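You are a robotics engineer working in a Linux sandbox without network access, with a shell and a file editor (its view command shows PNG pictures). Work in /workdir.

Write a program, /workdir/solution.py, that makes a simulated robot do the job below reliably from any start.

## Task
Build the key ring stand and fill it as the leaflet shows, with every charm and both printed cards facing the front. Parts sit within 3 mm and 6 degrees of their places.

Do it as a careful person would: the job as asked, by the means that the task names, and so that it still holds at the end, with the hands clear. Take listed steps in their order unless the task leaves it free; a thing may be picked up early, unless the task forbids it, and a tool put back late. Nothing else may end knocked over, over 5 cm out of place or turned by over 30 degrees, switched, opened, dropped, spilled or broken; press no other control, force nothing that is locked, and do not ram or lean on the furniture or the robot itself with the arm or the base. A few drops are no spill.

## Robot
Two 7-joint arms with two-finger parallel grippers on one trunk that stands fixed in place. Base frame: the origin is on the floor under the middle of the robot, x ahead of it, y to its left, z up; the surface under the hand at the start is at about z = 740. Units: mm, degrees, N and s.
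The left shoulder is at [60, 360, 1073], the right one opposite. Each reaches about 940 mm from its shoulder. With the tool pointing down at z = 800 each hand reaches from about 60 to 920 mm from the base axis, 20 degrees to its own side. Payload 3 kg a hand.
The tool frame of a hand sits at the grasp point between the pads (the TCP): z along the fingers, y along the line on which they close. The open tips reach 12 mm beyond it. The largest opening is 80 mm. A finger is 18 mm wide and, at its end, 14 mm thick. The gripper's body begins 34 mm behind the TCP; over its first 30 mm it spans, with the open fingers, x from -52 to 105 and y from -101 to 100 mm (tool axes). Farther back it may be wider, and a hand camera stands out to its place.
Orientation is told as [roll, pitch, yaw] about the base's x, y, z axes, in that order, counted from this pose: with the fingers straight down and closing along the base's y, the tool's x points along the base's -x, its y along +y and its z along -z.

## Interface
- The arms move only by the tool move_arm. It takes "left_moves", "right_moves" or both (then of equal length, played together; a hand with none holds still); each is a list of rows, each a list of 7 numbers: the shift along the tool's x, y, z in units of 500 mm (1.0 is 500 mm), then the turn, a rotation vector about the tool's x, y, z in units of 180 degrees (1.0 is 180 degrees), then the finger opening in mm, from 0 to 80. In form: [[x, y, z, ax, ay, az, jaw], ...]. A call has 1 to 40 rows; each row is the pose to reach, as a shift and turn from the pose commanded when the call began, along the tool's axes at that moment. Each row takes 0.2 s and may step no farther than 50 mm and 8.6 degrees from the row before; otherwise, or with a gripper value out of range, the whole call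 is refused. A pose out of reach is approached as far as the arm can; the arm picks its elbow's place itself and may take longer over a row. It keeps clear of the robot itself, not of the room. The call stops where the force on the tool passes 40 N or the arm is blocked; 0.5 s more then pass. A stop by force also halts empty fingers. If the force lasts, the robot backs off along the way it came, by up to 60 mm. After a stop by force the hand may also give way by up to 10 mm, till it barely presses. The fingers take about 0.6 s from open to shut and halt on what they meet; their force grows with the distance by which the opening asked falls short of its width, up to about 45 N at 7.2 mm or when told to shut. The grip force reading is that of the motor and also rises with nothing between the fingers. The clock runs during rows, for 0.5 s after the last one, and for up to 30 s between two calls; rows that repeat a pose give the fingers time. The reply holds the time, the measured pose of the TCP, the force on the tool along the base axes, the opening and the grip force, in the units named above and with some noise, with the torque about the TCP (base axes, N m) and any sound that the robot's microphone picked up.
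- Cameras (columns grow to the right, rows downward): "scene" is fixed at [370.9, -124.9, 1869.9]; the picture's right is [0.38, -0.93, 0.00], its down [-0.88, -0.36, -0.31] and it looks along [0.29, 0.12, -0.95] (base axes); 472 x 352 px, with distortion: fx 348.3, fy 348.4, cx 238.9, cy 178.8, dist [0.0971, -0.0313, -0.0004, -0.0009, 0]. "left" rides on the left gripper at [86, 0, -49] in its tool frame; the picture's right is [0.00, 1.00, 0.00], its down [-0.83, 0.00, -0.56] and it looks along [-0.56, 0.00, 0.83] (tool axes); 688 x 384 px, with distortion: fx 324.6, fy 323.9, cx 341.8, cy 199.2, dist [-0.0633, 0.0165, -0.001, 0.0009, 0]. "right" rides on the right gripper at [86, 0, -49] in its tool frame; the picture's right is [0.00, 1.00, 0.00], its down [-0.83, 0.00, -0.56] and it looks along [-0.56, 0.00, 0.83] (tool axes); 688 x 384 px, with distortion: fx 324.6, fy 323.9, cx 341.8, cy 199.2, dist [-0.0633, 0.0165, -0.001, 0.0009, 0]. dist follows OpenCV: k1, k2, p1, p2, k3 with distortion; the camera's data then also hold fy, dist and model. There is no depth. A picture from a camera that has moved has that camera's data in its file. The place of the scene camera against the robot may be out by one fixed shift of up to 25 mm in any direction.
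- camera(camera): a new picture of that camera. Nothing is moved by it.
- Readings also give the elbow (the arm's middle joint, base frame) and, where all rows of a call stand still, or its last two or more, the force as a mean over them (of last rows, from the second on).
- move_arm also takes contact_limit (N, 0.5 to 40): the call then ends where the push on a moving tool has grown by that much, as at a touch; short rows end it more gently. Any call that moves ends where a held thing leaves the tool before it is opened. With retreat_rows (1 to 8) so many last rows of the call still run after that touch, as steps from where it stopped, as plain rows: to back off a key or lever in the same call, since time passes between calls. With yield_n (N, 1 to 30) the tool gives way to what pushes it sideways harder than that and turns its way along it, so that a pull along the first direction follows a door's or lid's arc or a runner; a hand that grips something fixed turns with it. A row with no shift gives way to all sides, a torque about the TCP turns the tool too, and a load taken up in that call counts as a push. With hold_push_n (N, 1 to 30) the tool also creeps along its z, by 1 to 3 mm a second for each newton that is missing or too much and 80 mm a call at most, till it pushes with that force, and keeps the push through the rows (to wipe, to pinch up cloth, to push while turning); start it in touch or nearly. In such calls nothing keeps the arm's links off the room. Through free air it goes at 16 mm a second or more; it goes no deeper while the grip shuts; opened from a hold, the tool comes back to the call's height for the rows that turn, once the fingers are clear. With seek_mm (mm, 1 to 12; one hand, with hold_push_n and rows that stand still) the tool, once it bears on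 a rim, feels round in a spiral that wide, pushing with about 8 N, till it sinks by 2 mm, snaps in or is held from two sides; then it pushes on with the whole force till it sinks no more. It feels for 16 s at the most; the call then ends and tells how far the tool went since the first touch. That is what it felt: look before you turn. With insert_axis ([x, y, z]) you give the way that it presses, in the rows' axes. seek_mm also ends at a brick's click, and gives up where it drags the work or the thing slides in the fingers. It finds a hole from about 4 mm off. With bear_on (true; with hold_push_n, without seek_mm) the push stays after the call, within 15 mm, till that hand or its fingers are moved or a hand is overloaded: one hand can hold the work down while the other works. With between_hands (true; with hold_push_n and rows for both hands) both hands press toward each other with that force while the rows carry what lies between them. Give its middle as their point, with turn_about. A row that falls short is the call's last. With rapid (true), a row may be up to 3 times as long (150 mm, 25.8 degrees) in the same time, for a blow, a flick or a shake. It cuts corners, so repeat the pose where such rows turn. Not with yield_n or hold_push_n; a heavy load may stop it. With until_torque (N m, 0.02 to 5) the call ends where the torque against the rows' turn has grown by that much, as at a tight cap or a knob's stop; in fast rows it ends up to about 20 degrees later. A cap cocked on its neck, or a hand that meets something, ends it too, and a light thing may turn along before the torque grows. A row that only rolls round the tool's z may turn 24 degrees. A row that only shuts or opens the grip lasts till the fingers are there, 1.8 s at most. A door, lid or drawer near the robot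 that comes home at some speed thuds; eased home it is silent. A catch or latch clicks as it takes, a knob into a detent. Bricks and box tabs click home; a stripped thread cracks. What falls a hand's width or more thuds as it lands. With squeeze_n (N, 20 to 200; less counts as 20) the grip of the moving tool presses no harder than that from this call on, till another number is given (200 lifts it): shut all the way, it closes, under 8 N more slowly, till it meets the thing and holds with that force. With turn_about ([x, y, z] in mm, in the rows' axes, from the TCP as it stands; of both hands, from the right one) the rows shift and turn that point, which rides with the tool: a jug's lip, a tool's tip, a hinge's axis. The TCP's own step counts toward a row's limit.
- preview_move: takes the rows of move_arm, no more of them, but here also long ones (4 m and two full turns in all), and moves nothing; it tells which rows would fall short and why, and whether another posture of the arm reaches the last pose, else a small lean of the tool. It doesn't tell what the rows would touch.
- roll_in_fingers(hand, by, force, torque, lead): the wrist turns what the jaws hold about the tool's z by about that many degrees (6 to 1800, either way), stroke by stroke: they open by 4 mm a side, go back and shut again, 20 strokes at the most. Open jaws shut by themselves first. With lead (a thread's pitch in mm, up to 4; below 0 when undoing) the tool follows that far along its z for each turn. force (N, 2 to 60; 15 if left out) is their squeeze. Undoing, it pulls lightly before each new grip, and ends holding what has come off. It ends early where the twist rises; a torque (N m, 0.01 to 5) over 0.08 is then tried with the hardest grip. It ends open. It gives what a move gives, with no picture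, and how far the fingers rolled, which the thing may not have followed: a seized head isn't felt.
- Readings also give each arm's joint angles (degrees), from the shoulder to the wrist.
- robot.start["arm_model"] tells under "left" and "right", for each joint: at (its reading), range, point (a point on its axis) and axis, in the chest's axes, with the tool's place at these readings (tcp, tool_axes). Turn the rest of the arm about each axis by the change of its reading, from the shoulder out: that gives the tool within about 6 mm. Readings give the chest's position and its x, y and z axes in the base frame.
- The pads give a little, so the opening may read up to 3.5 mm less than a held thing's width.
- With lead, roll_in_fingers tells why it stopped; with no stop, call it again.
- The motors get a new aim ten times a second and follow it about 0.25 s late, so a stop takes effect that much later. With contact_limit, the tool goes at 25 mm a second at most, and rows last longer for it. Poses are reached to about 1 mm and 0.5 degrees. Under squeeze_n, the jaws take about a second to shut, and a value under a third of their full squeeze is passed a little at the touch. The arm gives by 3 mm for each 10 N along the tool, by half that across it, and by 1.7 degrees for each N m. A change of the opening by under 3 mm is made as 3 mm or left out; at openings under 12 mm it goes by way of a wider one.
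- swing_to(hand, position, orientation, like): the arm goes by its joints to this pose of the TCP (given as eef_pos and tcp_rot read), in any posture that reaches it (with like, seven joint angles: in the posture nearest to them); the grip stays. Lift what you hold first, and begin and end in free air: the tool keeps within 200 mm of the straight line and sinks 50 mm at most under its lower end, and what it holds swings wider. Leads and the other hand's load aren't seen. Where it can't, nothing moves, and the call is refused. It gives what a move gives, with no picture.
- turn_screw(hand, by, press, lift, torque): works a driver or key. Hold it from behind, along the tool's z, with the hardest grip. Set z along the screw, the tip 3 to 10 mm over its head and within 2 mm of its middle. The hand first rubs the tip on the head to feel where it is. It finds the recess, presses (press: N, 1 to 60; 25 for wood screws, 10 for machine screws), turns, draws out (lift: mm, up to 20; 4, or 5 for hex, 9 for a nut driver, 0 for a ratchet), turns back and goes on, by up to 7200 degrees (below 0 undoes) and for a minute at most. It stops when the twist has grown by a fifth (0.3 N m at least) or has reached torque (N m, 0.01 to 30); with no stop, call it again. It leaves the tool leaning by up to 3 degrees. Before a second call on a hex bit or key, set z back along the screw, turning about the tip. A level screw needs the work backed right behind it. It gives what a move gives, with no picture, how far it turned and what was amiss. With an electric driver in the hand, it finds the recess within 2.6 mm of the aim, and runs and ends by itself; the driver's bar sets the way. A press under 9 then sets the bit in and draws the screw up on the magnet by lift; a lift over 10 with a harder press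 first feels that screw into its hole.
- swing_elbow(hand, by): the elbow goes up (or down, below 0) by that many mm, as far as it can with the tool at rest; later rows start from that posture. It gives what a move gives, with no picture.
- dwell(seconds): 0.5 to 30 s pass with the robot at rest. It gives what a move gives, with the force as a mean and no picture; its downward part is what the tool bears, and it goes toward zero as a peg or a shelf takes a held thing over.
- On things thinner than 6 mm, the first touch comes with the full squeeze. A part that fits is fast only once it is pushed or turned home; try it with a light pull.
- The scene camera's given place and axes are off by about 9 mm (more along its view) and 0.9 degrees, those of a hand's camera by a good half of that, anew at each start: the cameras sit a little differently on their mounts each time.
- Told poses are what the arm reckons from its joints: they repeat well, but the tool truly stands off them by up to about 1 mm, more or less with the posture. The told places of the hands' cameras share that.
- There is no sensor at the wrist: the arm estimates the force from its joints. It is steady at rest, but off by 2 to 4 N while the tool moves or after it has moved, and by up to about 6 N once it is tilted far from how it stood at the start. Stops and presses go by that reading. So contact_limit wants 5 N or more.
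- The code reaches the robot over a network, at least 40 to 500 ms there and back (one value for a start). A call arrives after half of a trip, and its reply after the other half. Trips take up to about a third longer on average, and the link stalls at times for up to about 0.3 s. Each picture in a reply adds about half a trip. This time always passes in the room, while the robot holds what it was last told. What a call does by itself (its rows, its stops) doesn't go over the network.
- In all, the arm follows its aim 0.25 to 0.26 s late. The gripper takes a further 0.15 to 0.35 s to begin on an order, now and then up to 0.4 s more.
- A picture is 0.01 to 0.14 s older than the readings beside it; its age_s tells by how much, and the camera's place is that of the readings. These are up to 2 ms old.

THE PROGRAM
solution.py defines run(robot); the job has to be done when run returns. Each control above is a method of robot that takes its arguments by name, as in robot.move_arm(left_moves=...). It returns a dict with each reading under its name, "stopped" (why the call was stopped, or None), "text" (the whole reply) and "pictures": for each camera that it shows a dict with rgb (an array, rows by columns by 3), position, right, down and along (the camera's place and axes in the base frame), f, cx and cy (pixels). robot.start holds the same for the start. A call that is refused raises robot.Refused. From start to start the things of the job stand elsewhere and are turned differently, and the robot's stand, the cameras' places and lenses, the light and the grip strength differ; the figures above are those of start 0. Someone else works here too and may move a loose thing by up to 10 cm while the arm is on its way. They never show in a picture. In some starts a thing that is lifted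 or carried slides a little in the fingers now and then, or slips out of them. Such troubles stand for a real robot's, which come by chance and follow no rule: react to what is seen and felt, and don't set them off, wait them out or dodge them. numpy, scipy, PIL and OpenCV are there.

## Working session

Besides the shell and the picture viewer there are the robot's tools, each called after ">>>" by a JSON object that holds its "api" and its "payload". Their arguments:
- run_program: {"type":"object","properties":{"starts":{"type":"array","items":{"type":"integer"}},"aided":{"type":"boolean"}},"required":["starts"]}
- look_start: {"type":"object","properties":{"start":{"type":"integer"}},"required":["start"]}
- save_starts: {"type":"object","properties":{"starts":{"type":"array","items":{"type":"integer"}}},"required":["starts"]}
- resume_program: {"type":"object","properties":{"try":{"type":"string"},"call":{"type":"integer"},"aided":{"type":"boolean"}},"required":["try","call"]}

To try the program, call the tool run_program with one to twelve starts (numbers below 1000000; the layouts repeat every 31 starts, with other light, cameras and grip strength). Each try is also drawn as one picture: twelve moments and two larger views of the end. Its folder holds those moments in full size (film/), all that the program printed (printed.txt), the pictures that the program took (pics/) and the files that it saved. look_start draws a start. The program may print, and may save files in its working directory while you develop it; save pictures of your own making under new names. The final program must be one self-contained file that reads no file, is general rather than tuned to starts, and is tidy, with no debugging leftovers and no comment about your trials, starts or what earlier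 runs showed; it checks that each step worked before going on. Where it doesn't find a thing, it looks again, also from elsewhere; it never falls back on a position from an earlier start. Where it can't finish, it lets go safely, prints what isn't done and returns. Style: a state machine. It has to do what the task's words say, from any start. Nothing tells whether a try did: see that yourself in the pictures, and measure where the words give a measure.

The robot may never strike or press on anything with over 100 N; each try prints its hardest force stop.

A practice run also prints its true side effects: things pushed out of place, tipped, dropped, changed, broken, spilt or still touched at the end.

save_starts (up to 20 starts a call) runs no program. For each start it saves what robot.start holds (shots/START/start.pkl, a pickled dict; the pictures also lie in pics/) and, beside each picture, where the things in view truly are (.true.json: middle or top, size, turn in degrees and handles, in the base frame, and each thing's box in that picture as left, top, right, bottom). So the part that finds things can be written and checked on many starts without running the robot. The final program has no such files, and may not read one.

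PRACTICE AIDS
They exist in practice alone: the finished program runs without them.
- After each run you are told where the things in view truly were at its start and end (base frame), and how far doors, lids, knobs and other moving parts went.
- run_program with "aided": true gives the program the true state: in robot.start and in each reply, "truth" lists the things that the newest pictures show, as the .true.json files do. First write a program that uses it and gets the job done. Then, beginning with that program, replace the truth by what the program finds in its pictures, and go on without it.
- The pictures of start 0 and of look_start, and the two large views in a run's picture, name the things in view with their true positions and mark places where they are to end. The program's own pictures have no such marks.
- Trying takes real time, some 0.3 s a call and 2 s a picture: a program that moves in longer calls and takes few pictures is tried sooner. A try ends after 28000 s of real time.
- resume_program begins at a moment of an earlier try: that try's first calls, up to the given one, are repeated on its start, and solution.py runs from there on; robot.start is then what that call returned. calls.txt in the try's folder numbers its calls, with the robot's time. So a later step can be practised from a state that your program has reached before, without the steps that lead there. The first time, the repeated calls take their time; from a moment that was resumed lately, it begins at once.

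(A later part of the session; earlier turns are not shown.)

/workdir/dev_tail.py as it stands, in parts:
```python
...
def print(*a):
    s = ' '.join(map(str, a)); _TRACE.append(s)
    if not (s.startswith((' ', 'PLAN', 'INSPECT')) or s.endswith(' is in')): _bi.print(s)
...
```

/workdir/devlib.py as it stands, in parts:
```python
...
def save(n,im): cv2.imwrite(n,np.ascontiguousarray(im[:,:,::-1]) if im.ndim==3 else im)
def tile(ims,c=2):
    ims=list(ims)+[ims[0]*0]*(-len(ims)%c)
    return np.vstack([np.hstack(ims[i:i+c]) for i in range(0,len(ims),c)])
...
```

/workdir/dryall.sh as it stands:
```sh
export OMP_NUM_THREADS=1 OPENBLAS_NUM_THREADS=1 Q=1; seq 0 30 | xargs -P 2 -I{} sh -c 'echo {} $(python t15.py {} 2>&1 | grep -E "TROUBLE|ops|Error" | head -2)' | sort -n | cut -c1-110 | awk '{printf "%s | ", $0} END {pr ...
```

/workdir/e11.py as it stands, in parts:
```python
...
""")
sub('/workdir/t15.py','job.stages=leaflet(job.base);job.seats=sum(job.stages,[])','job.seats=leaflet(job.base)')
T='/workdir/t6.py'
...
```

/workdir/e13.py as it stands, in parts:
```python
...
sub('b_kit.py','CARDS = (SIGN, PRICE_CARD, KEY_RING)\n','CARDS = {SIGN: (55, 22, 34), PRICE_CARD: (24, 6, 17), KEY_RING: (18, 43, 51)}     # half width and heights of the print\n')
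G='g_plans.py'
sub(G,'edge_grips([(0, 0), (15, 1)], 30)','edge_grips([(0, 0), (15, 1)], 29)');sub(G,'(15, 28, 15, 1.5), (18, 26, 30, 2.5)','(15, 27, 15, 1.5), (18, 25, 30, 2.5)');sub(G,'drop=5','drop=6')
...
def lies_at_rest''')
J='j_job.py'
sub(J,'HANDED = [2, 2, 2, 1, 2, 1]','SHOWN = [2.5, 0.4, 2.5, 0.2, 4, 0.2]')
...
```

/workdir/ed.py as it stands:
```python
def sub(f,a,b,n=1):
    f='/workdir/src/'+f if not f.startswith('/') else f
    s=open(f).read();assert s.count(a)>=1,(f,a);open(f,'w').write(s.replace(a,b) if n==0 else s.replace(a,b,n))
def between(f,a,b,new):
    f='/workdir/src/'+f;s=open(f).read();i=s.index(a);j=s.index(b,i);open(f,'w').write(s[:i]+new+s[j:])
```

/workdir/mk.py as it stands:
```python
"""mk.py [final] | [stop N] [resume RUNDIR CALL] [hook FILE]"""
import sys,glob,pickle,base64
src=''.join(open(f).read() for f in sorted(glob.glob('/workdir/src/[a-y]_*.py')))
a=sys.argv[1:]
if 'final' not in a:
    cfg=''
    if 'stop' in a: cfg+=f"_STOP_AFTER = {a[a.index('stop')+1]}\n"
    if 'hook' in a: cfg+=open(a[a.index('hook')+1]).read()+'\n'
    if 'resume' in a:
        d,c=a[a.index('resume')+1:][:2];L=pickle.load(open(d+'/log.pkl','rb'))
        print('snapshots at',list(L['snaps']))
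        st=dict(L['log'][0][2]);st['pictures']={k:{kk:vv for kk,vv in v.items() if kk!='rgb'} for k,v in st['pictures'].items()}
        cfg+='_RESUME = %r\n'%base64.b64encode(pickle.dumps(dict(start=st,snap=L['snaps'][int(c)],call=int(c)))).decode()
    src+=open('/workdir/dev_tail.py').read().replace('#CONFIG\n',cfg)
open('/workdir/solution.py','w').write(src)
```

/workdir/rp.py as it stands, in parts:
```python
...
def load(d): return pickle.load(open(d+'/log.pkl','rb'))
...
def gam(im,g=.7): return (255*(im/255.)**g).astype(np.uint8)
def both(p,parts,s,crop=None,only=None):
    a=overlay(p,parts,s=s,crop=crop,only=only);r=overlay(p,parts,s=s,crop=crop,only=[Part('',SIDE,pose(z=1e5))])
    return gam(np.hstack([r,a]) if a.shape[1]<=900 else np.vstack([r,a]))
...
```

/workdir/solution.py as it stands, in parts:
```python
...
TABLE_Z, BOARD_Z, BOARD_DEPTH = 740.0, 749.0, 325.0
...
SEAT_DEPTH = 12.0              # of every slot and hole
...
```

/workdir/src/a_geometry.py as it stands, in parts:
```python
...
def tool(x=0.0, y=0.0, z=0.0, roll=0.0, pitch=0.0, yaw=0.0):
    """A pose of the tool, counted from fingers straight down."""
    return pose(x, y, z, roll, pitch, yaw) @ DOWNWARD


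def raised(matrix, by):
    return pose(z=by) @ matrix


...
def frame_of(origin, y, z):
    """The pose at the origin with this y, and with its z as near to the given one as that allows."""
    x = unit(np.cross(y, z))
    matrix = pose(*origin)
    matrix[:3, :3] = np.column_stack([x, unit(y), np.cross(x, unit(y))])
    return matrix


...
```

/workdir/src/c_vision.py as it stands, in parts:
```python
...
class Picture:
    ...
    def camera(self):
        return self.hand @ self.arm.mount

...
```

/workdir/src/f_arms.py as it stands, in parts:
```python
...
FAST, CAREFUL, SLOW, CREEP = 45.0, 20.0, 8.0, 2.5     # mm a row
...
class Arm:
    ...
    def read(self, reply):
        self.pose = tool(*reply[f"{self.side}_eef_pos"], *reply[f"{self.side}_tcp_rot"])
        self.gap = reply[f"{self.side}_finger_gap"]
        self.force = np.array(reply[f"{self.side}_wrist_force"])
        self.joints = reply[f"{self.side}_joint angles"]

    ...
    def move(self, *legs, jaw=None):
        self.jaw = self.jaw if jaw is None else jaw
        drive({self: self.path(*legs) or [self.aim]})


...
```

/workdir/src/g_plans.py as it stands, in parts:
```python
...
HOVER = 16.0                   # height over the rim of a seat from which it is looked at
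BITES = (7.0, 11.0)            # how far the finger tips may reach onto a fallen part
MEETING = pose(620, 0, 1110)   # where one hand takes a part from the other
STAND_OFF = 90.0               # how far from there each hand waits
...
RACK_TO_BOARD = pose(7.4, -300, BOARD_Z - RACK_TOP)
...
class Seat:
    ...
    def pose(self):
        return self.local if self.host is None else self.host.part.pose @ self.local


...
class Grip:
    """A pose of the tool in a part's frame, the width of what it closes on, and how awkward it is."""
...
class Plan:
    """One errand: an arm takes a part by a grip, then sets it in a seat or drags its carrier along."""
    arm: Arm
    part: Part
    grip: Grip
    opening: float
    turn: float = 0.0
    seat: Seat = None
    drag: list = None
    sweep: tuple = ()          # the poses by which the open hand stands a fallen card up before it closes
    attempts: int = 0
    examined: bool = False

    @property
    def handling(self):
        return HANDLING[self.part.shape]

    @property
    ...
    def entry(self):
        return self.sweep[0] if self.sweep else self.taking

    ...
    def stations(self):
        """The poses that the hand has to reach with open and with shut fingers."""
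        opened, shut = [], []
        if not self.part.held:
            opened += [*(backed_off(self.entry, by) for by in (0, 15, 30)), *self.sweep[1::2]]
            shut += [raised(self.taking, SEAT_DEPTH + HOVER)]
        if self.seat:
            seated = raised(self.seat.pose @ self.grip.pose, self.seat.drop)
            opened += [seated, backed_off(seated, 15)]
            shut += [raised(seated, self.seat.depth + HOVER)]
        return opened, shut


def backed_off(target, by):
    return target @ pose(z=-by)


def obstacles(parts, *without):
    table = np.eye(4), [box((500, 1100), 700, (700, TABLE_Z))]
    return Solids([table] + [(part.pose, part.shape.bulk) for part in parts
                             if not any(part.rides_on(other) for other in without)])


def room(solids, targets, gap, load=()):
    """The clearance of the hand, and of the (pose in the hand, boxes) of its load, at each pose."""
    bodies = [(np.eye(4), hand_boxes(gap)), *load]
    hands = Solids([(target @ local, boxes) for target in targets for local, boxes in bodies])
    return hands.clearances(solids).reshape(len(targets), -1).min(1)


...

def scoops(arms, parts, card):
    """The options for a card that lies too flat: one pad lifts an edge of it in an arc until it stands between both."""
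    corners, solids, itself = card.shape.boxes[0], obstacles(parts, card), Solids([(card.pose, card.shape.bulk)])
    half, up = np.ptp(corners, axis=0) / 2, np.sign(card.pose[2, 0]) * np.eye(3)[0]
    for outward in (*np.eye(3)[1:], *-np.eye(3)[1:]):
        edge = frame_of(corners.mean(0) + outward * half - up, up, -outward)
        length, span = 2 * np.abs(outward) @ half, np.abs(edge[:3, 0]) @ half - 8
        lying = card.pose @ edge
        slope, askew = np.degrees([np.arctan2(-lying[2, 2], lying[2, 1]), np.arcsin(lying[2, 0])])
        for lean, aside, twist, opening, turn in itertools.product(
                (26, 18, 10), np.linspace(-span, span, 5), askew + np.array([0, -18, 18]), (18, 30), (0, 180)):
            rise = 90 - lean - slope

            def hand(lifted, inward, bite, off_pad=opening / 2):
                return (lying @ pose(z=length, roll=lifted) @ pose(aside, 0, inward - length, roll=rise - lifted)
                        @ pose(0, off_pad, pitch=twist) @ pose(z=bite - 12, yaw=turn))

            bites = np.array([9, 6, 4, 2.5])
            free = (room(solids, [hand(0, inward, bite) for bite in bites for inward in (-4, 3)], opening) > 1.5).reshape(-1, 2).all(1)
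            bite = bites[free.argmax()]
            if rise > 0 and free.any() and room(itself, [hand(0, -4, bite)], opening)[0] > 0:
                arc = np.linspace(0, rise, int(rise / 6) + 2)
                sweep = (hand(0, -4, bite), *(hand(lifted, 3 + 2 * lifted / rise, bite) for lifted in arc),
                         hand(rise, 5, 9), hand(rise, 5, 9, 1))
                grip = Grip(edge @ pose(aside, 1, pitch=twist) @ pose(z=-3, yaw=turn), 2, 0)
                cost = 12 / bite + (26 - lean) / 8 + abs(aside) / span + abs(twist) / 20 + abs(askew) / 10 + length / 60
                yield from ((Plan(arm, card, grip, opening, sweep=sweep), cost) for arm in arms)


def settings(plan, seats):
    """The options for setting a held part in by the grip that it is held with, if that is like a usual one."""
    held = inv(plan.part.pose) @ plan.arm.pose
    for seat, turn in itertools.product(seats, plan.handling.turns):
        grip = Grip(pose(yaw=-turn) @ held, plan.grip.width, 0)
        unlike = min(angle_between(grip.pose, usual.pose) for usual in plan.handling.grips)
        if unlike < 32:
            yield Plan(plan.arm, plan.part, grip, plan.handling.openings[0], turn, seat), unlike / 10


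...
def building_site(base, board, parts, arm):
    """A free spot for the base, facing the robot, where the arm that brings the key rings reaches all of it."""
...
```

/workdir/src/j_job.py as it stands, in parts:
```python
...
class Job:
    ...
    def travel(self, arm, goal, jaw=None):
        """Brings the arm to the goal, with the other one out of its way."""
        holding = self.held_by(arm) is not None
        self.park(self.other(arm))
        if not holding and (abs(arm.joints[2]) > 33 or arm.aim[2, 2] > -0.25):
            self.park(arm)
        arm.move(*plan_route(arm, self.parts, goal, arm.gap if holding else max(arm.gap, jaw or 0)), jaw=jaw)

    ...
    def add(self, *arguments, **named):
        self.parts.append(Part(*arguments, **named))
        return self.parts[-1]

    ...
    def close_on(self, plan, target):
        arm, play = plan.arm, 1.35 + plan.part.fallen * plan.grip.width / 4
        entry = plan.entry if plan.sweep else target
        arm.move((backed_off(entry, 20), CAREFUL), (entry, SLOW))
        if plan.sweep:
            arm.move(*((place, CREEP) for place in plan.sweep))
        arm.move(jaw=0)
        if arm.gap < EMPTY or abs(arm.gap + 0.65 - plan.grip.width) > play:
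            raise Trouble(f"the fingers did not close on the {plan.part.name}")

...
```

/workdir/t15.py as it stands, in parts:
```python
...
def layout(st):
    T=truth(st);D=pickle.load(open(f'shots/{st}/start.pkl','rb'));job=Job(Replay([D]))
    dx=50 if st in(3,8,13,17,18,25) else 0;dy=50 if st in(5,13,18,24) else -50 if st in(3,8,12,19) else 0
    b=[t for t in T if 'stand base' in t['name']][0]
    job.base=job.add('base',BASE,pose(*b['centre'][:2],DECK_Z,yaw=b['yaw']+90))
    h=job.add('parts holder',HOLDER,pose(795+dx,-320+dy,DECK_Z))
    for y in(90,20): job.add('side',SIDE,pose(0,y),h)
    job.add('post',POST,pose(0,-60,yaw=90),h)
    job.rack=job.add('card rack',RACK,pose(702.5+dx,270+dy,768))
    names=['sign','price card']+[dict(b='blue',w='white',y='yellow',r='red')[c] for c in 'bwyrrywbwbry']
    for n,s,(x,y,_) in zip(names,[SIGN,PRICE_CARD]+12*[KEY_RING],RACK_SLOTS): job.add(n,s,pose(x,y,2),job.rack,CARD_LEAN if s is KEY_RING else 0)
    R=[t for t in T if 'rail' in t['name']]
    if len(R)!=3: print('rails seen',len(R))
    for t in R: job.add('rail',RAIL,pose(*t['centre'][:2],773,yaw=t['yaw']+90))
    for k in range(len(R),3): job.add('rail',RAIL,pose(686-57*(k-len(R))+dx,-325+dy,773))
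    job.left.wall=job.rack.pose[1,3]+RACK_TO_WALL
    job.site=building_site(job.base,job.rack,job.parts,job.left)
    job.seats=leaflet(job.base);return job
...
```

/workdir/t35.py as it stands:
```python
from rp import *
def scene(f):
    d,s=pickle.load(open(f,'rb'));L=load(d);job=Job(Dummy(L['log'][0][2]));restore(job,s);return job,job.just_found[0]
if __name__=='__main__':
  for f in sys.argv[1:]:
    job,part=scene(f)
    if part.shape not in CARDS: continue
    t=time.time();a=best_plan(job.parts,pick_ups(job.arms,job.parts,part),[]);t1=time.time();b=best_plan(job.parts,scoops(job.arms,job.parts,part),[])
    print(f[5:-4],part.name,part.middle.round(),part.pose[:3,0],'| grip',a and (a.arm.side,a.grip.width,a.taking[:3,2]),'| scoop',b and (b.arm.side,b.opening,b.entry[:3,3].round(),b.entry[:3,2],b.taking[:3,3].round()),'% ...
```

```bash
cd /workdir && python - <<'E'
from ed import *
sub('/workdir/t15.py',"    job.site=building_site(job.base,job.rack,","    job.board=job.add('board',BOARD,job.rack.pose@RACK_TO_BOARD)\n    job.site=building_site(job.base,job.board,")
between('g_plans.py','def scoops(','def settings(','''def scoops(arms, parts, card):
    """The options for a card that lies too flat: one pad lifts an edge of it in an arc until it stands between both."""
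    corners, solids = card.shape.boxes[0], obstacles(parts, card)
    half, up = np.ptp(corners, axis=0) / 2, np.sign(card.pose[2, 0]) * np.eye(3)[0]
    bites = np.array([9, 7, 5.5, 4, 3, 2])
    for outward in (*np.eye(3)[1:], *-np.eye(3)[1:]):
        edge = frame_of(corners.mean(0) + outward * half - up, up, -outward)
        length, span = 2 * np.abs(outward) @ half, np.abs(edge[:3, 0]) @ half - 8
        lying = card.pose @ edge
        slope, askew = np.degrees([np.arctan2(-lying[2, 2], lying[2, 1]), np.arcsin(lying[2, 0])])
        for lean, aside, twist, opening, turn in itertools.product(
                (28, 21, 14, 7), np.linspace(-span, span, 7), np.array([0, -18, 18]) - askew, (18, 30), (0, 180)):
            rise = 90 - lean - slope

            def hand(lifted, inward, bite, off_pad=opening / 2):
                return (lying @ pose(z=length, roll=lifted) @ pose(aside, 0, inward - length, roll=rise - lifted)
                        @ pose(0, off_pad, pitch=twist) @ pose(z=bite - 12, yaw=turn))

            free = room(solids, [hand(0, inward, bite - GRAZE) for bite in bites for inward in (-3, 2)], opening) > 1.5
            free = free.reshape(-1, 2).all(1) & (bites < (opening - 3) / np.tan(np.radians(rise)) - 2)
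            if rise > 0 and free.any():
                bite, arc = bites[free.argmax()], np.linspace(0, rise, int(rise / 6) + 2)
                sweep = (hand(0, -3, bite), *(hand(lifted, 2 + 4 * lifted / rise, bite) for lifted in arc),
                         hand(rise, 6, 9), hand(rise, 6, 9, 1))
                grip = Grip(edge @ pose(aside, 1, pitch=twist) @ pose(z=-3, yaw=turn), 2, 0)
                cost = 12 / bite + rise / 8 + abs(aside) / span + abs(twist) / 20 + abs(askew) / 10 + length / 60
                yield from ((Plan(arm, card, grip, opening, sweep=sweep), cost) for arm in arms)


''')
sub('g_plans.py',"MEETING =","GRAZE = 1.2                    # how much nearer than usual they may come to what it lies on\nMEETING =")
sub('g_plans.py',"""            opened += [*(backed_off(self.entry, by) for by in (0, 15, 30)), *self.sweep[1::2]]""",
"""            opened += [backed_off(place, GRAZE) for place in self.sweep[::2]] or [self.taking]
            opened += [backed_off(self.entry, by) for by in (15, 30)]""")
E
ls v/sc_*.pkl; python t35.py v/sc_*.pkl
```

```text
v/sc_024_start74_0.pkl
v/sc_024_start74_1.pkl
v/sc_024_start74_2.pkl
v/sc_024_start74_3.pkl
v/sc_024_start74_4.pkl
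v/sc_024_start74_5.pkl
v/sc_024_start74_6.pkl
v/sc_025_start0_0.pkl
v/sc_025_start13_0.pkl
v/sc_025_start16_0.pkl
v/sc_025_start21_0.pkl
v/sc_025_start28_0.pkl
v/sc_025_start5_0.pkl
v/sc_025_start9_0.pkl
v/sc_026_start74_207.pkl
v/sc_026_start74_227.pkl
v/sc_026_start74_239.pkl
v/sc_026_start74_308.pkl
v/sc_026_start74_355.pkl
v/sc_028_start109_185.pkl
v/sc_028_start109_91.pkl
v/sc_028_start110_254.pkl
024_start74_0 price card [870. 131. 842.] [0.79 0.15 0.6 ] | grip ('left', np.float64(2.0), array([ 0.62, -0.16, -0.77])) | scoop ('left', 18, array([863., 136., 865.]), array([ 0.47, -0.27, -0.84]), array([866., 134., 857.])) 0+3s
024_start74_1 red [588. 319. 796.] [-1.  -0.  -0.1] | grip ('left', np.float64(2.0), array([ 0.1 ,  0.02, -0.99])) | scoop ('left', 18, array([595., 293., 806.]), array([ 0.08,  0.33, -0.94]), array([588., 302., 803.])) 0+3s
024_start74_2 red [659. -59. 860.] [ 0.99 -0.    0.13] | grip None | scoop None 0+3s
024_start74_3 white [662. 253. 792.] [ 1.   -0.    0.08] | grip ('left', np.float64(2.0), array([ 0.08,  0.  , -1.  ])) | scoop None 0+3s
024_start74_4 blue [659.  22. 864.] [ 1.   -0.01  0.08] | grip ('left', np.float64(2.0), array([ 0.08, -0.36, -0.93])) | scoop ('left', 18, array([663.,  10., 906.]), array([ 0.07, -0.3 , -0.95]), array([660.,  16., 896.])) 0+2s
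024_start74_5 blue [693. 154. 766.] [0.39 0.06 0.92] | grip None | scoop ('left', 18, array([677., 137., 786.]), array([ 0.12,  0.01, -0.99]), array([710., 139., 800.])) 0+3s
024_start74_6 yellow [672.  34. 869.] [0.87 0.15 0.48] | grip ('left', np.float64(2.0), array([ 0.5 , -0.16, -0.85])) | scoop ('left', 18, array([659.,  42., 905.]), array([ 0.48, -0.26, -0.84]), array([658.,  39., 895.])) 0+3s
026_start74_207 white [635. 126. 776.] [ 0.6 -0.  -0.8] | grip None | scoop ('left', 30, array([631., 140., 785.]), array([ 0.3 , -0.22, -0.93]), array([612., 112., 810.])) 0+3s
026_start74_227 white [614. 185. 767.] [0.27 0.02 0.96] | grip None | scoop ('left', 18, array([581., 175., 788.]), array([ 0.47, -0.06, -0.88]), array([615., 172., 814.])) 0+4s
026_start74_239 white [635. 127. 777.] [ 0.61  0.02 -0.8 ] | grip None | scoop ('left', 30, array([637., 140., 790.]), array([ 0.28, -0.33, -0.9 ]), array([619., 118., 813.])) 0+3s
026_start74_308 red [587. 311. 797.] [ 1.   -0.    0.08] | grip ('left', np.float64(2.0), array([ 0.08, -0.1 , -0.99])) | scoop ('left', 18, array([593., 292., 825.]), array([ 0.01,  0.31, -0.95]), array([590., 300., 822.])) 0+2s
026_start74_355 yellow [587. 256. 796.] [-1.    0.01 -0.08] | grip ('left', np.float64(2.0), array([ 0.08,  0.02, -1.  ])) | scoop ('left', 18, array([595., 231., 806.]), array([ 0.04,  0.32, -0.95]), array([590., 239., 803.])) 0+2s
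028_start109_185 sign [783. 323. 764.] [-0.33 -0.    0.94] | grip None | scoop ('left', 30, array([788., 379., 777.]), array([-0.01, -0.23, -0.97]), array([750., 288., 882.])) 0+3s
028_start110_254 red [617. 210. 785.] [0.9  0.02 0.44] | grip ('left', np.float64(2.0), array([ 0.44,  0.01, -0.9 ])) | scoop ('left', 18, array([608., 215., 823.]), array([ 0.36,  0.01, -0.93]), array([609., 215., 815.])) 0+3s
```

```bash
cd /workdir && time sh dryall.sh 2>&1 | tail -40
```

```text
0 ops 25  [2.81 6.2 ] | 1 ops 26  [2.81 8.15] | 2 ops 26  [2.81 4.48] | 3 ops 27  [ 2.81 -100. ] | 4 ops 25  [2.81 6.08] | 5 ops 26  [ 2.81 12.3 ] | 6 ops 25  [2.81 5.9 ] | 7 ops 25  [2.81 6.12] | 8 ops 27  [ 2.81 -100. ] | 9 ops 25  [2.81 6.1 ] | 10 ops 25  [2.81 5.97] | 11 ops 25  [2.81 5.94] | 12 ops 26  [2.81 4.18] | 13 ops 27  [2.81 5.18] | 14 ops 25  [2.81 5.94] | 15 ops 25  [2.81 5.98] | 16 ops 26  [2.81 5.07] | 17 ops 27  [2.81 4.69] | 18 ops 27  [2.81 5.47] | 19 ops 27  [2.81 4.32] | 20 ops 25  [2.81 5.89] | 21 ops 25  [2.81 5.88] | 22 ops 25  [2.81 5.94] | 23 ops 25  [2.81 6.19] | 24 ops 25  [2.81 5.85] | 25 ops 27  [2.81 6.82] | 26 ops 25  [2.81 6. ] | 27 ops 25  [2.81 6.07] | 28 ops 25  [2.81 5.81] | 29 ops 25  [2.81 5.78] | 30 ops 25  [2.81 5.93] | 
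real	0m57.166s
user	1m49.596s
sys	0m2.379s
```

```bash
cd /workdir && python - <<'E'
from ed import *
sub('/workdir/mk.py',"        cfg+='_RESUME","        if 'scene' in a: L['snaps'][int(c)]=pickle.load(open(a[a.index('scene')+1],'rb'))[1]\n        cfg+='_RESUME")
E
cat > hook_scoop.py <<'E'
def _HOOK(job, R):
    def close_on(plan, target):
        arm = plan.arm
        print('SCOOP', plan.opening, [p[:3, 3].round(1).tolist() for p in plan.sweep[:2]], plan.entry[:3, 2], plan.entry[:3, 1])
        arm.move((backed_off(plan.entry, 20), CAREFUL), (plan.entry, SLOW))
        R.camera(camera=arm.side)
        for k in range(1, len(plan.sweep), 2):
            arm.move(*((place, CREEP) for place in plan.sweep[k:k + 2]))
            print('F', arm.force, arm.gap)
            R.camera(camera=arm.side)
        arm.move(jaw=0)
        print('GAP', arm.gap)
        arm.move((raised(target, 28), SLOW))
        R.camera(camera=arm.side)
        raise KeyboardInterrupt
    job.close_on = close_on
    inner = job.run
    def run():
        try: inner()
        except KeyboardInterrupt: pass
    job.run = run
E
cat > last.py <<'E'
# last.py RUNDIR [n] [crop]: the last n hand pictures tiled
from rp import *
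L=load(sys.argv[1]);n=int(sys.argv[2]) if len(sys.argv)>2 else 9
ims=[gam(r['pictures'][k['camera']]['rgb']) for nm,k,r in L['log'] if nm=='camera'][-n:]
if len(sys.argv)>3:
    x0,y0,x1,y1=map(int,sys.argv[3].split(','));ims=[im[y0:y1,x0:x1] for im in ims]
save('v/p.png',tile(ims,3 if ims[0].shape[1]<500 else 2))
E
python mk.py resume runs/028_start109 185 scene v/sc_028_start109_185.pkl hook hook_scoop.py; grep -n "^ *18[3-6]" runs/028_start109/calls.txt
```

```text
snapshots at [25, 44, 55, 72, 91, 108, 127, 146, 164, 185]
183:183 337.5 s move_arm
184:184 338.7 s dwell
185:185 339.0 s camera
186:186 352.0 s move_arm
```

>>> {"api": "resume_program", "payload": {"try": "028_start109", "call": 185}}

```text
start 109: the program ran to its end; ended at 385 s after 24 calls; force stops 0; side effects: none; picture: runs/029_start109/film.png
truly, at the start (base frame, mm): key ring stand base middle [735.0, -30.0, 759.0], turned -90.0 degrees; stepped side middle [795.0, -230.0, 802.0], turned -90.0 degrees; stepped side middle [795.0, -300.0, 802.0], turned -90.0 degrees; slotted rail middle [564.0, -216.0, 761.0], turned -97.0 degrees; slotted rail middle [633.0, -359.0, 761.0], turned 93.0 degrees; slotted rail middle [686.0, -325.0, 761.0], turned -90.0 degrees; carded pig key ring middle [659.0, 238.0, 791.0], turned -90.0 degrees; carded pig key ring middle [584.0, 302.0, 791.0], turned -90.0 degrees; carded pig key ring middle [734.0, 366.0, 791.0], turned -90.0 degrees; carded bear key ring middle [584.0, 174.0, 791.0], turned -90.0 degrees; carded bear key ring middle [734.0, 238.0, 791.0], turned -90.0 degrees; carded bear key ring middle [659.0, 366.0, 791.0], turned -90.0 degrees; carded cat key ring middle [584.0, 366.0, 791.0], turned -90.0 degrees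; carded cat key ring middle [659.0, 174.0, 791.0], turned -90.0 degrees; carded cat key ring middle [734.0, 302.0, 791.0], turned -90.0 degrees; carded frog key ring middle [659.0, 302.0, 791.0], turned -90.0 degrees
truly, at the end (base frame, mm): key ring stand base middle [709.0, -2.0, 759.0], turned -92.0 degrees; stepped side middle [707.0, -87.0, 802.0], turned -91.0 degrees; stepped side middle [711.0, 83.0, 802.0], turned -91.0 degrees; slotted rail middle [661.0, 0.0, 795.0], turned -91.0 degrees; slotted rail middle [709.0, -1.0, 823.0], turned -91.0 degrees; slotted rail middle [757.0, -2.0, 851.0], turned -91.0 degrees; carded pig key ring middle [659.0, 238.0, 791.0], turned -90.0 degrees; carded pig key ring middle [584.0, 302.0, 791.0], turned -90.0 degrees; carded pig key ring middle [734.0, 366.0, 791.0], turned -90.0 degrees; carded bear key ring middle [583.0, 174.0, 791.0], turned -90.0 degrees; carded bear key ring middle [734.0, 238.0, 791.0], turned -90.0 degrees; carded bear key ring middle [659.0, 366.0, 791.0], turned -90.0 degrees; carded cat key ring middle [584.0, 366.0, 791.0], turned -90.0 degrees; carded cat key ring middle [658.0, 174.0, 791.0], turned -90.0 degrees; carded cat key ring middle [734.0, 302.0, 791.0], turned -90.0 degrees; carded frog key ring middle [659.0, 302.0, 791.0], turned -90.0 degrees
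SCOOP 30 [[788.1, 378.5, 776.5], [788.1, 373.5, 776.5]] [-0.01 -0.23 -0.97] [ 0.07  0.97 -0.23]
F [-1.4  0.5 -0.2] 30.0
F [-1.  0.  0.] 30.0
F [-1.7 -0.3  0.3] 30.0
F [-1.1 -0.1  0.9] 30.0
F [-1.3 -0.1 -0.3] 30.0
F [-1.7 -0.6  0.4] 30.0
F [-0.8  0.5 -0.4] 30.0
F [-0.8  0.   1.2] 30.0
GAP 0.0
END 384.3
```

```bash
cd /workdir && python last.py runs/029_start109 10 130,60,560,384
```

```text
(no output)
```

View /workdir/v/p.png

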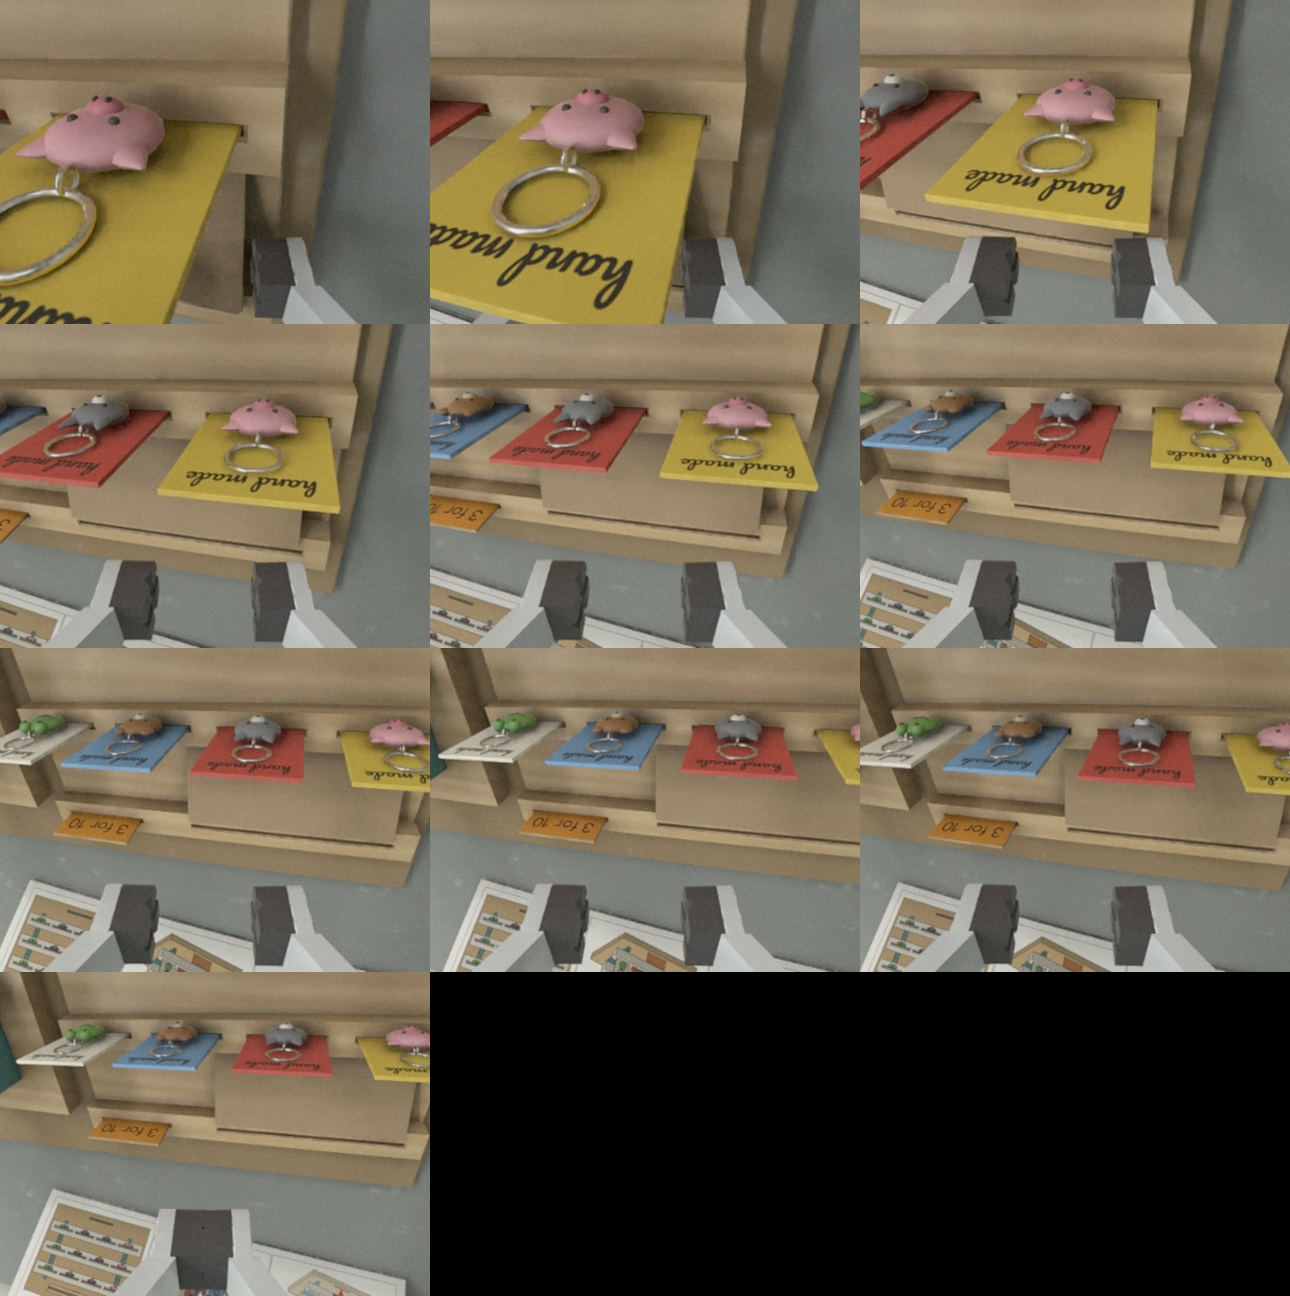

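```bash
cd /workdir && python - <<'E'
from ed import *
between('g_plans.py','def scoops(','def settings(','''def scoops(arms, parts, card):
    """The options for a card that lies too flat: its edge is pinched at a slant, and it swings into line as that rises."""
    corners, solids = card.shape.boxes[0], obstacles(parts, card)
    half, up = np.ptp(corners, axis=0) / 2, np.sign(card.pose[2, 0]) * np.eye(3)[0]
    for outward in (*np.eye(3)[1:], *-np.eye(3)[1:]):
        edge = frame_of(corners.mean(0) + outward * half - up, up, -outward)
        length, span = 2 * np.abs(outward) @ half, np.abs(edge[:3, 0]) @ half - 8
        lying = card.pose @ edge
        askew = np.degrees(np.arcsin(lying[2, 0]))
        for slant, aside, twist, turn in itertools.product(
                (20, 35, 46, 55, 62, 68), np.linspace(-span, span, 7), np.array([0, -18, 18]) - askew, (0, 180)):
            def gap(lifted, bite):
                angle = np.radians(slant - lifted)
                return bite * np.tan(angle) + 2 / np.cos(angle)

            def hand(lifted, bite):
                return (lying @ pose(z=length, roll=lifted) @ pose(aside, 0, -length, roll=slant - lifted)
                        @ pose(0, gap(lifted, bite) / 2, pitch=twist) @ pose(z=bite - 12, yaw=turn))

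            bite = next((bite for bite in (7, 5.5, 4, 3, 2) if hand(0, bite)[2, 2] < -0.4
                         and room(solids, [backed_off(hand(0, bite), GRAZE)], gap(0, bite) + 10)[0] > 1.5), None)
            if bite:
                sweep = tuple(hand(lifted, bite) for lifted in np.linspace(0, slant, slant // 8 + 2))
                grip = Grip(edge @ pose(aside, 1, pitch=twist) @ pose(z=bite - 12, yaw=turn), 2, 0)
                cost = 16 / bite + (slant / 30) ** 2 + abs(aside) / span + abs(twist) / 12 + length / 60
                yield from ((Plan(arm, card, grip, gap(0, bite) + 10, sweep=sweep), cost) for arm in arms)


''')
sub('g_plans.py',"""            opened += [backed_off(place, GRAZE) for place in self.sweep[::2]] or [self.taking]
            opened += [backed_off(self.entry, by) for by in (15, 30)]
            shut += [raised(self.taking, SEAT_DEPTH + HOVER)]""",
"""            opened += [backed_off(self.entry, by) for by in (GRAZE if self.sweep else 0, 15, 30)]
            shut += [*self.sweep[2::2], raised(self.taking, SEAT_DEPTH + HOVER)]""")
sub('g_plans.py',"# the poses by which the open hand stands a fallen card up before it closes","# the poses by which the hand stands up a card that it has pinched at a slant")
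sub('j_job.py',"""        if plan.sweep:
            arm.move(*((place, CREEP) for place in plan.sweep))
        arm.move(jaw=0)
""","""        arm.move(jaw=0)
        if plan.sweep:
            arm.move(*((place, CREEP) for place in plan.sweep[1:]), (raised(target, 4), CREEP))
""")
sub('/workdir/hook_scoop.py',"""        for k in range(1""","""        arm.move(jaw=0); print('F', arm.force, arm.gap); R.camera(camera=arm.side)
        for k in range(1""")
E
python t35.py v/sc_024_start74_[25].pkl v/sc_026_start74_2*.pkl v/sc_028_start109_185.pkl;python mk.py resume runs/028_start109 185 scene v/sc_028_start109_185.pkl hook hook_scoop.py
```

```text
024_start74_2 red [659. -59. 860.] [ 0.99 -0.    0.13] | grip None | scoop None 0+1s
024_start74_5 blue [693. 154. 766.] [0.39 0.06 0.92] | grip None | scoop ('left', np.float64(28.95191201889766), array([682., 137., 781.]), array([-0.02, -0.  , -1.  ]), array([716., 140., 809.])) 0+2s
026_start74_207 white [635. 126. 776.] [ 0.6 -0.  -0.8] | grip None | scoop None 0+2s
026_start74_227 white [614. 185. 767.] [0.27 0.02 0.96] | grip None | scoop ('left', np.float64(17.02123433441373), array([580., 180., 784.]), array([ 0.47, -0.06, -0.88]), array([610., 178., 823.])) 0+2s
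026_start74_239 white [635. 127. 777.] [ 0.61  0.02 -0.8 ] | grip None | scoop ('left', np.float64(20.28910803194062), array([631., 148., 786.]), array([ 0.28, -0.34, -0.9 ]), array([607., 122., 819.])) 0+2s
028_start109_185 sign [783. 323. 764.] [-0.33 -0.    0.94] | grip None | scoop ('left', np.float64(25.239281738773215), array([788., 384., 775.]), array([-0.02, -0.36, -0.93]), array([750., 309., 887.])) 0+2s
snapshots at [25, 44, 55, 72, 91, 108, 127, 146, 164, 185]
```

>>> {"api": "resume_program", "payload": {"try": "028_start109", "call": 185}}

```text
start 109: the program ran to its end; ended at 375 s after 20 calls; force stops 0; side effects: none; picture: runs/030_start109/film.png
truly, at the start (base frame, mm): key ring stand base middle [735.0, -30.0, 759.0], turned -90.0 degrees; stepped side middle [795.0, -230.0, 802.0], turned -90.0 degrees; stepped side middle [795.0, -300.0, 802.0], turned -90.0 degrees; slotted rail middle [564.0, -216.0, 761.0], turned -97.0 degrees; slotted rail middle [633.0, -359.0, 761.0], turned 93.0 degrees; slotted rail middle [686.0, -325.0, 761.0], turned -90.0 degrees; carded pig key ring middle [659.0, 238.0, 791.0], turned -90.0 degrees; carded pig key ring middle [584.0, 302.0, 791.0], turned -90.0 degrees; carded pig key ring middle [734.0, 366.0, 791.0], turned -90.0 degrees; carded bear key ring middle [584.0, 174.0, 791.0], turned -90.0 degrees; carded bear key ring middle [734.0, 238.0, 791.0], turned -90.0 degrees; carded bear key ring middle [659.0, 366.0, 791.0], turned -90.0 degrees; carded cat key ring middle [584.0, 366.0, 791.0], turned -90.0 degrees; carded cat key ring middle [659.0, 174.0, 791.0], turned -90.0 degrees; carded cat key ring middle [734.0, 302.0, 791.0], turned -90.0 degrees; carded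 frog key ring middle [659.0, 302.0, 791.0], turned -90.0 degrees
truly, at the end (base frame, mm): key ring stand base middle [709.0, -2.0, 759.0], turned -92.0 degrees; stepped side middle [707.0, -87.0, 802.0], turned -91.0 degrees; stepped side middle [711.0, 83.0, 802.0], turned -91.0 degrees; slotted rail middle [661.0, 0.0, 795.0], turned -91.0 degrees; slotted rail middle [709.0, -1.0, 823.0], turned -91.0 degrees; slotted rail middle [757.0, -2.0, 851.0], turned -91.0 degrees; carded pig key ring middle [659.0, 238.0, 791.0], turned -90.0 degrees; carded pig key ring middle [584.0, 302.0, 791.0], turned -90.0 degrees; carded pig key ring middle [734.0, 366.0, 791.0], turned -90.0 degrees; carded bear key ring middle [584.0, 174.0, 791.0], turned -90.0 degrees; carded bear key ring middle [734.0, 238.0, 791.0], turned -90.0 degrees; carded bear key ring middle [659.0, 366.0, 791.0], turned -90.0 degrees; carded cat key ring middle [584.0, 366.0, 791.0], turned -90.0 degrees; carded cat key ring middle [659.0, 174.0, 791.0], turned -90.0 degrees; carded cat key ring middle [734.0, 302.0, 791.0], turned -90.0 degrees; carded frog key ring middle [659.0, 302.0, 791.0], turned -90.0 degrees
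SCOOP 25.239281738773215 [[788.4, 384.0, 775.5], [783.0, 384.8, 790.9]] [-0.02 -0.36 -0.93] [ 0.12  0.93 -0.36]
F [-2.4 -0.5  7.4] 0.0
F [-2.  -0.5  0.2] 0.0
F [-1.1 -0.7  0.1] 0.0
F [-0.7 -0.1  0.4] 0.0
F [-1.7 -0.1 -0.6] 0.0
F [-1.9  0.9  0.5] 0.0
GAP 0.0
END 375.0
```

```bash
cd /workdir && python last.py runs/030_start109 9 130,60,560,384; tail -22 runs/030_start109/trace.txt
```

```text
F [-2.4 -0.5  7.4] 0.0
    #192 cam left
    #193 356s move l n16 [778.4 383.2 806.7] e [0.7 0.6 0.4 0.1 0.  0.1] F [-2.  -0.5  0.2] gap 0.0 30.1 
F [-2.  -0.5  0.2] 0.0
    #194 cam left
    #195 361s move l n16 [767.9 371.  835.9] e [0.3 0.2 0.3 0.1 0.  0.1] F [-1.1 -0.7  0.1] gap 0.0 29.8 
F [-1.1 -0.7  0.1] 0.0
    #196 cam left
    #197 365s move l n16 [759.6 350.8 860.8] e [ 0.6  0.1 -0.1  0.1  0.   0.1] F [-0.7 -0.1  0.4] gap 0.0 29.7 
F [-0.7 -0.1  0.4] 0.0
    #198 cam left
    #199 369s move l n16 [752.8 324.1 880.2] e [ 0.3  0.1 -0.   0.1  0.   0.1] F [-1.7 -0.1 -0.6] gap 0.0 29.9 
F [-1.7 -0.1 -0.6] 0.0
    #200 cam left
    #201 372s move l n8 [750.8 308.6 887.1] e [ 0.6 -0.3 -0.1  0.1  0.   0.1] F [-1.9  0.9  0.5] gap 0.0 29.6 
F [-1.9  0.9  0.5] 0.0
    #202 cam left
    #203 373s move l n1 [750.8 308.8 887.1] e [ 0.6 -0.1 -0.1 -0.   0.   0.1] F [-1.9  0.8  0.5] gap 0.0 29.7 
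GAP 0.0
    #204 375s move l n5 [750.5 308.7 915.2] e [ 0.3 -0.2  0.   0.1  0.   0.1] F [-1.1  0.5  0.6] gap 0.0 29.6 
    #205 cam left
END 375.0
```

View /workdir/v/p.png

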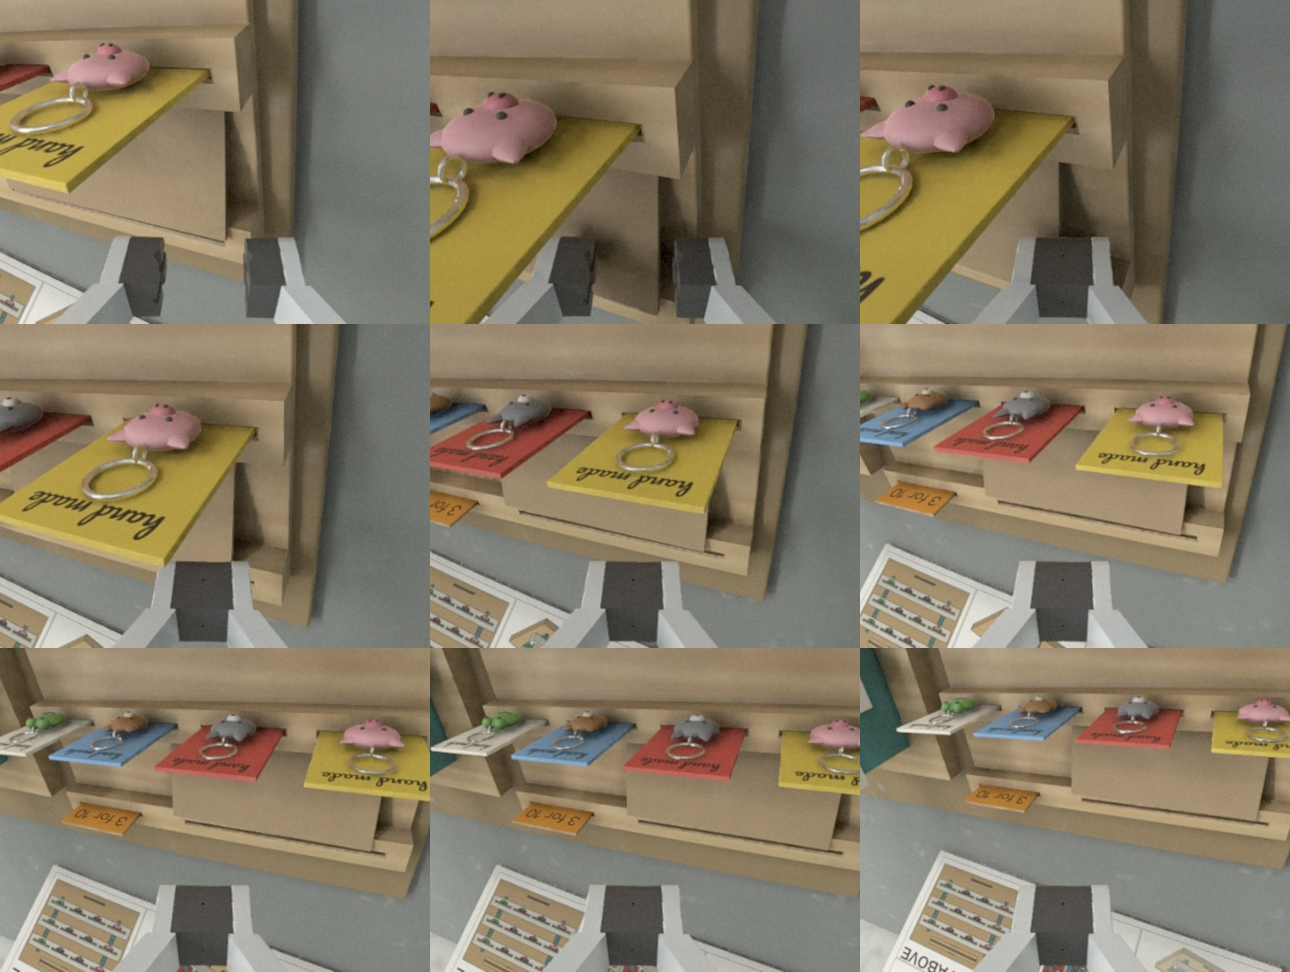

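```bash
cd /workdir && cat > h.py <<'E'
def _HOOK(job, R):
    def choose():
        arm = job.left
        def F():
            arm.read(R.dwell(seconds=0.5)); return arm.force
        for lean, x in ((0, 620), (15, 650), (22, 680)):
            T = tool(x, 430, TABLE_Z + 12 + 14 * np.sin(np.radians(lean)) * 0, yaw=-90) @ pose(roll=lean)
            job.travel(arm, raised(T, 25), jaw=0)
            arm.move((raised(T, 8), SLOW)); f0 = F(); out = []
            for dz in (6, 5, 4, 3, 2, 1, 0, -1, -2):
                arm.move((raised(T, dz), CREEP)); out.append((dz, round(arm.pose[2, 3] - TABLE_Z, 1), round((F() - f0)[2], 1)))
                if out[-1][2] > 12: break
            print('lean', lean, out)
            if lean == 0:
                arm.move((raised(T, -6), CREEP)); print((F() - f0))
                for dx in (4, 8, 12, 16, 22, 30):
                    arm.move((pose(-dx) @ raised(T, -6), CREEP)); print('slide', dx, (arm.pose - T)[:3, 3], arm.force - f0)
            arm.move((raised(arm.aim, 25), SLOW))
    job.choose = choose
E
python mk.py resume runs/028_start109 185 scene v/sc_028_start109_185.pkl hook h.py
```

```text
snapshots at [25, 44, 55, 72, 91, 108, 127, 146, 164, 185]
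```

>>> {"api": "resume_program", "payload": {"try": "028_start109", "call": 185}}

```text
start 109: the program ran to its end; ended at 427 s after 72 calls; force stops 0; side effects: none; picture: runs/031_start109/film.png
truly, at the start (base frame, mm): key ring stand base middle [735.0, -30.0, 759.0], turned -90.0 degrees; stepped side middle [795.0, -230.0, 802.0], turned -90.0 degrees; stepped side middle [795.0, -300.0, 802.0], turned -90.0 degrees; slotted rail middle [564.0, -216.0, 761.0], turned -97.0 degrees; slotted rail middle [633.0, -359.0, 761.0], turned 93.0 degrees; slotted rail middle [686.0, -325.0, 761.0], turned -90.0 degrees; carded pig key ring middle [659.0, 238.0, 791.0], turned -90.0 degrees; carded pig key ring middle [584.0, 302.0, 791.0], turned -90.0 degrees; carded pig key ring middle [734.0, 366.0, 791.0], turned -90.0 degrees; carded bear key ring middle [584.0, 174.0, 791.0], turned -90.0 degrees; carded bear key ring middle [734.0, 238.0, 791.0], turned -90.0 degrees; carded bear key ring middle [659.0, 366.0, 791.0], turned -90.0 degrees; carded cat key ring middle [584.0, 366.0, 791.0], turned -90.0 degrees; carded cat key ring middle [659.0, 174.0, 791.0], turned -90.0 degrees; carded cat key ring middle [734.0, 302.0, 791.0], turned -90.0 degrees; carded frog key ring middle [659.0, 302.0, 791.0], turned -90.0 degrees
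truly, at the end (base frame, mm): key ring stand base middle [709.0, -2.0, 759.0], turned -92.0 degrees; stepped side middle [707.0, -87.0, 802.0], turned -91.0 degrees; stepped side middle [712.0, 83.0, 802.0], turned -92.0 degrees; slotted rail middle [662.0, 0.0, 795.0], turned -91.0 degrees; slotted rail middle [709.0, -2.0, 823.0], turned -91.0 degrees; slotted rail middle [758.0, -2.0, 851.0], turned -91.0 degrees; carded pig key ring middle [691.0, 241.0, 791.0], turned -98.0 degrees; carded pig key ring middle [626.0, 315.0, 791.0], turned -98.0 degrees; carded pig key ring middle [784.0, 357.0, 791.0], turned -98.0 degrees; carded bear key ring middle [608.0, 188.0, 791.0], turned -98.0 degrees; carded bear key ring middle [765.0, 231.0, 791.0], turned -98.0 degrees; carded bear key ring middle [714.0, 367.0, 791.0], turned -98.0 degrees; carded cat key ring middle [635.0, 379.0, 791.0], turned -98.0 degrees; carded cat key ring middle [682.0, 178.0, 791.0], turned -98.0 degrees; carded cat key ring middle [774.0, 294.0, 791.0], turned -98.0 degrees; carded frog key ring middle [700.0, 305.0, 791.0], turned -98.0 degrees
lean 0 [(6, np.float64(17.4), np.float64(0.1)), (5, np.float64(16.4), np.float64(0.0)), (4, np.float64(15.3), np.float64(-0.3)), (3, np.float64(14.4), np.float64(-0.7)), (2, np.float64(13.4), np.float64(-0.6)), (1, np.float64(12.6), np.float64(-0.1)), (0, np.float64(12.6), np.float64(2.2)), (-1, np.float64(12.5), np.float64(4.6)), (-2, np.float64(12.5), np.float64(6.8))]
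[-5.9  0.  16. ]
slide 4 [0.7 0.3 0.5] [ 5.5 -0.7 11.9]
slide 8 [-1.4  0.4  0.5] [10.5  0.1 10.3]
slide 12 [-5.5  0.6  0.7] [10.   0.2  9.7]
slide 16 [-8.8  0.7  0.7] [10.3 -0.5  9.1]
slide 22 [-14.9   0.8   0.6] [11.   0.7  9.4]
slide 30 [-23.3   0.8   0.6] [13.   1.3  8.5]
lean 15 [(6, np.float64(17.6), np.float64(-1.3)), (5, np.float64(17.3), np.float64(-0.8)), (4, np.float64(16.2), np.float64(-0.9)), (3, np.float64(15.5), np.float64(0.2)), (2, np.float64(15.5), np.float64(2.5)), (1, np.float64(15.4), np.float64(4.8)), (0, np.float64(15.4), np.float64(7.3)), (-1, np.float64(15.3), np.float64(9.6)), (-2, np.float64(15.3), np.float64(12.1))]
lean 22 [(6, np.float64(18.5), np.float64(1.3)), (5, np.float64(17.5), np.float64(1.5)), (4, np.float64(16.9), np.float64(1.8)), (3, np.float64(16.7), np.float64(2.4)), (2, np.float64(16.7), np.float64(5.9)), (1, np.float64(16.6), np.float64(8.3)), (0, np.float64(16.6), np.float64(10.6)), (-1, np.float64(16.6), np.float64(13.0))]
END 427.1
```

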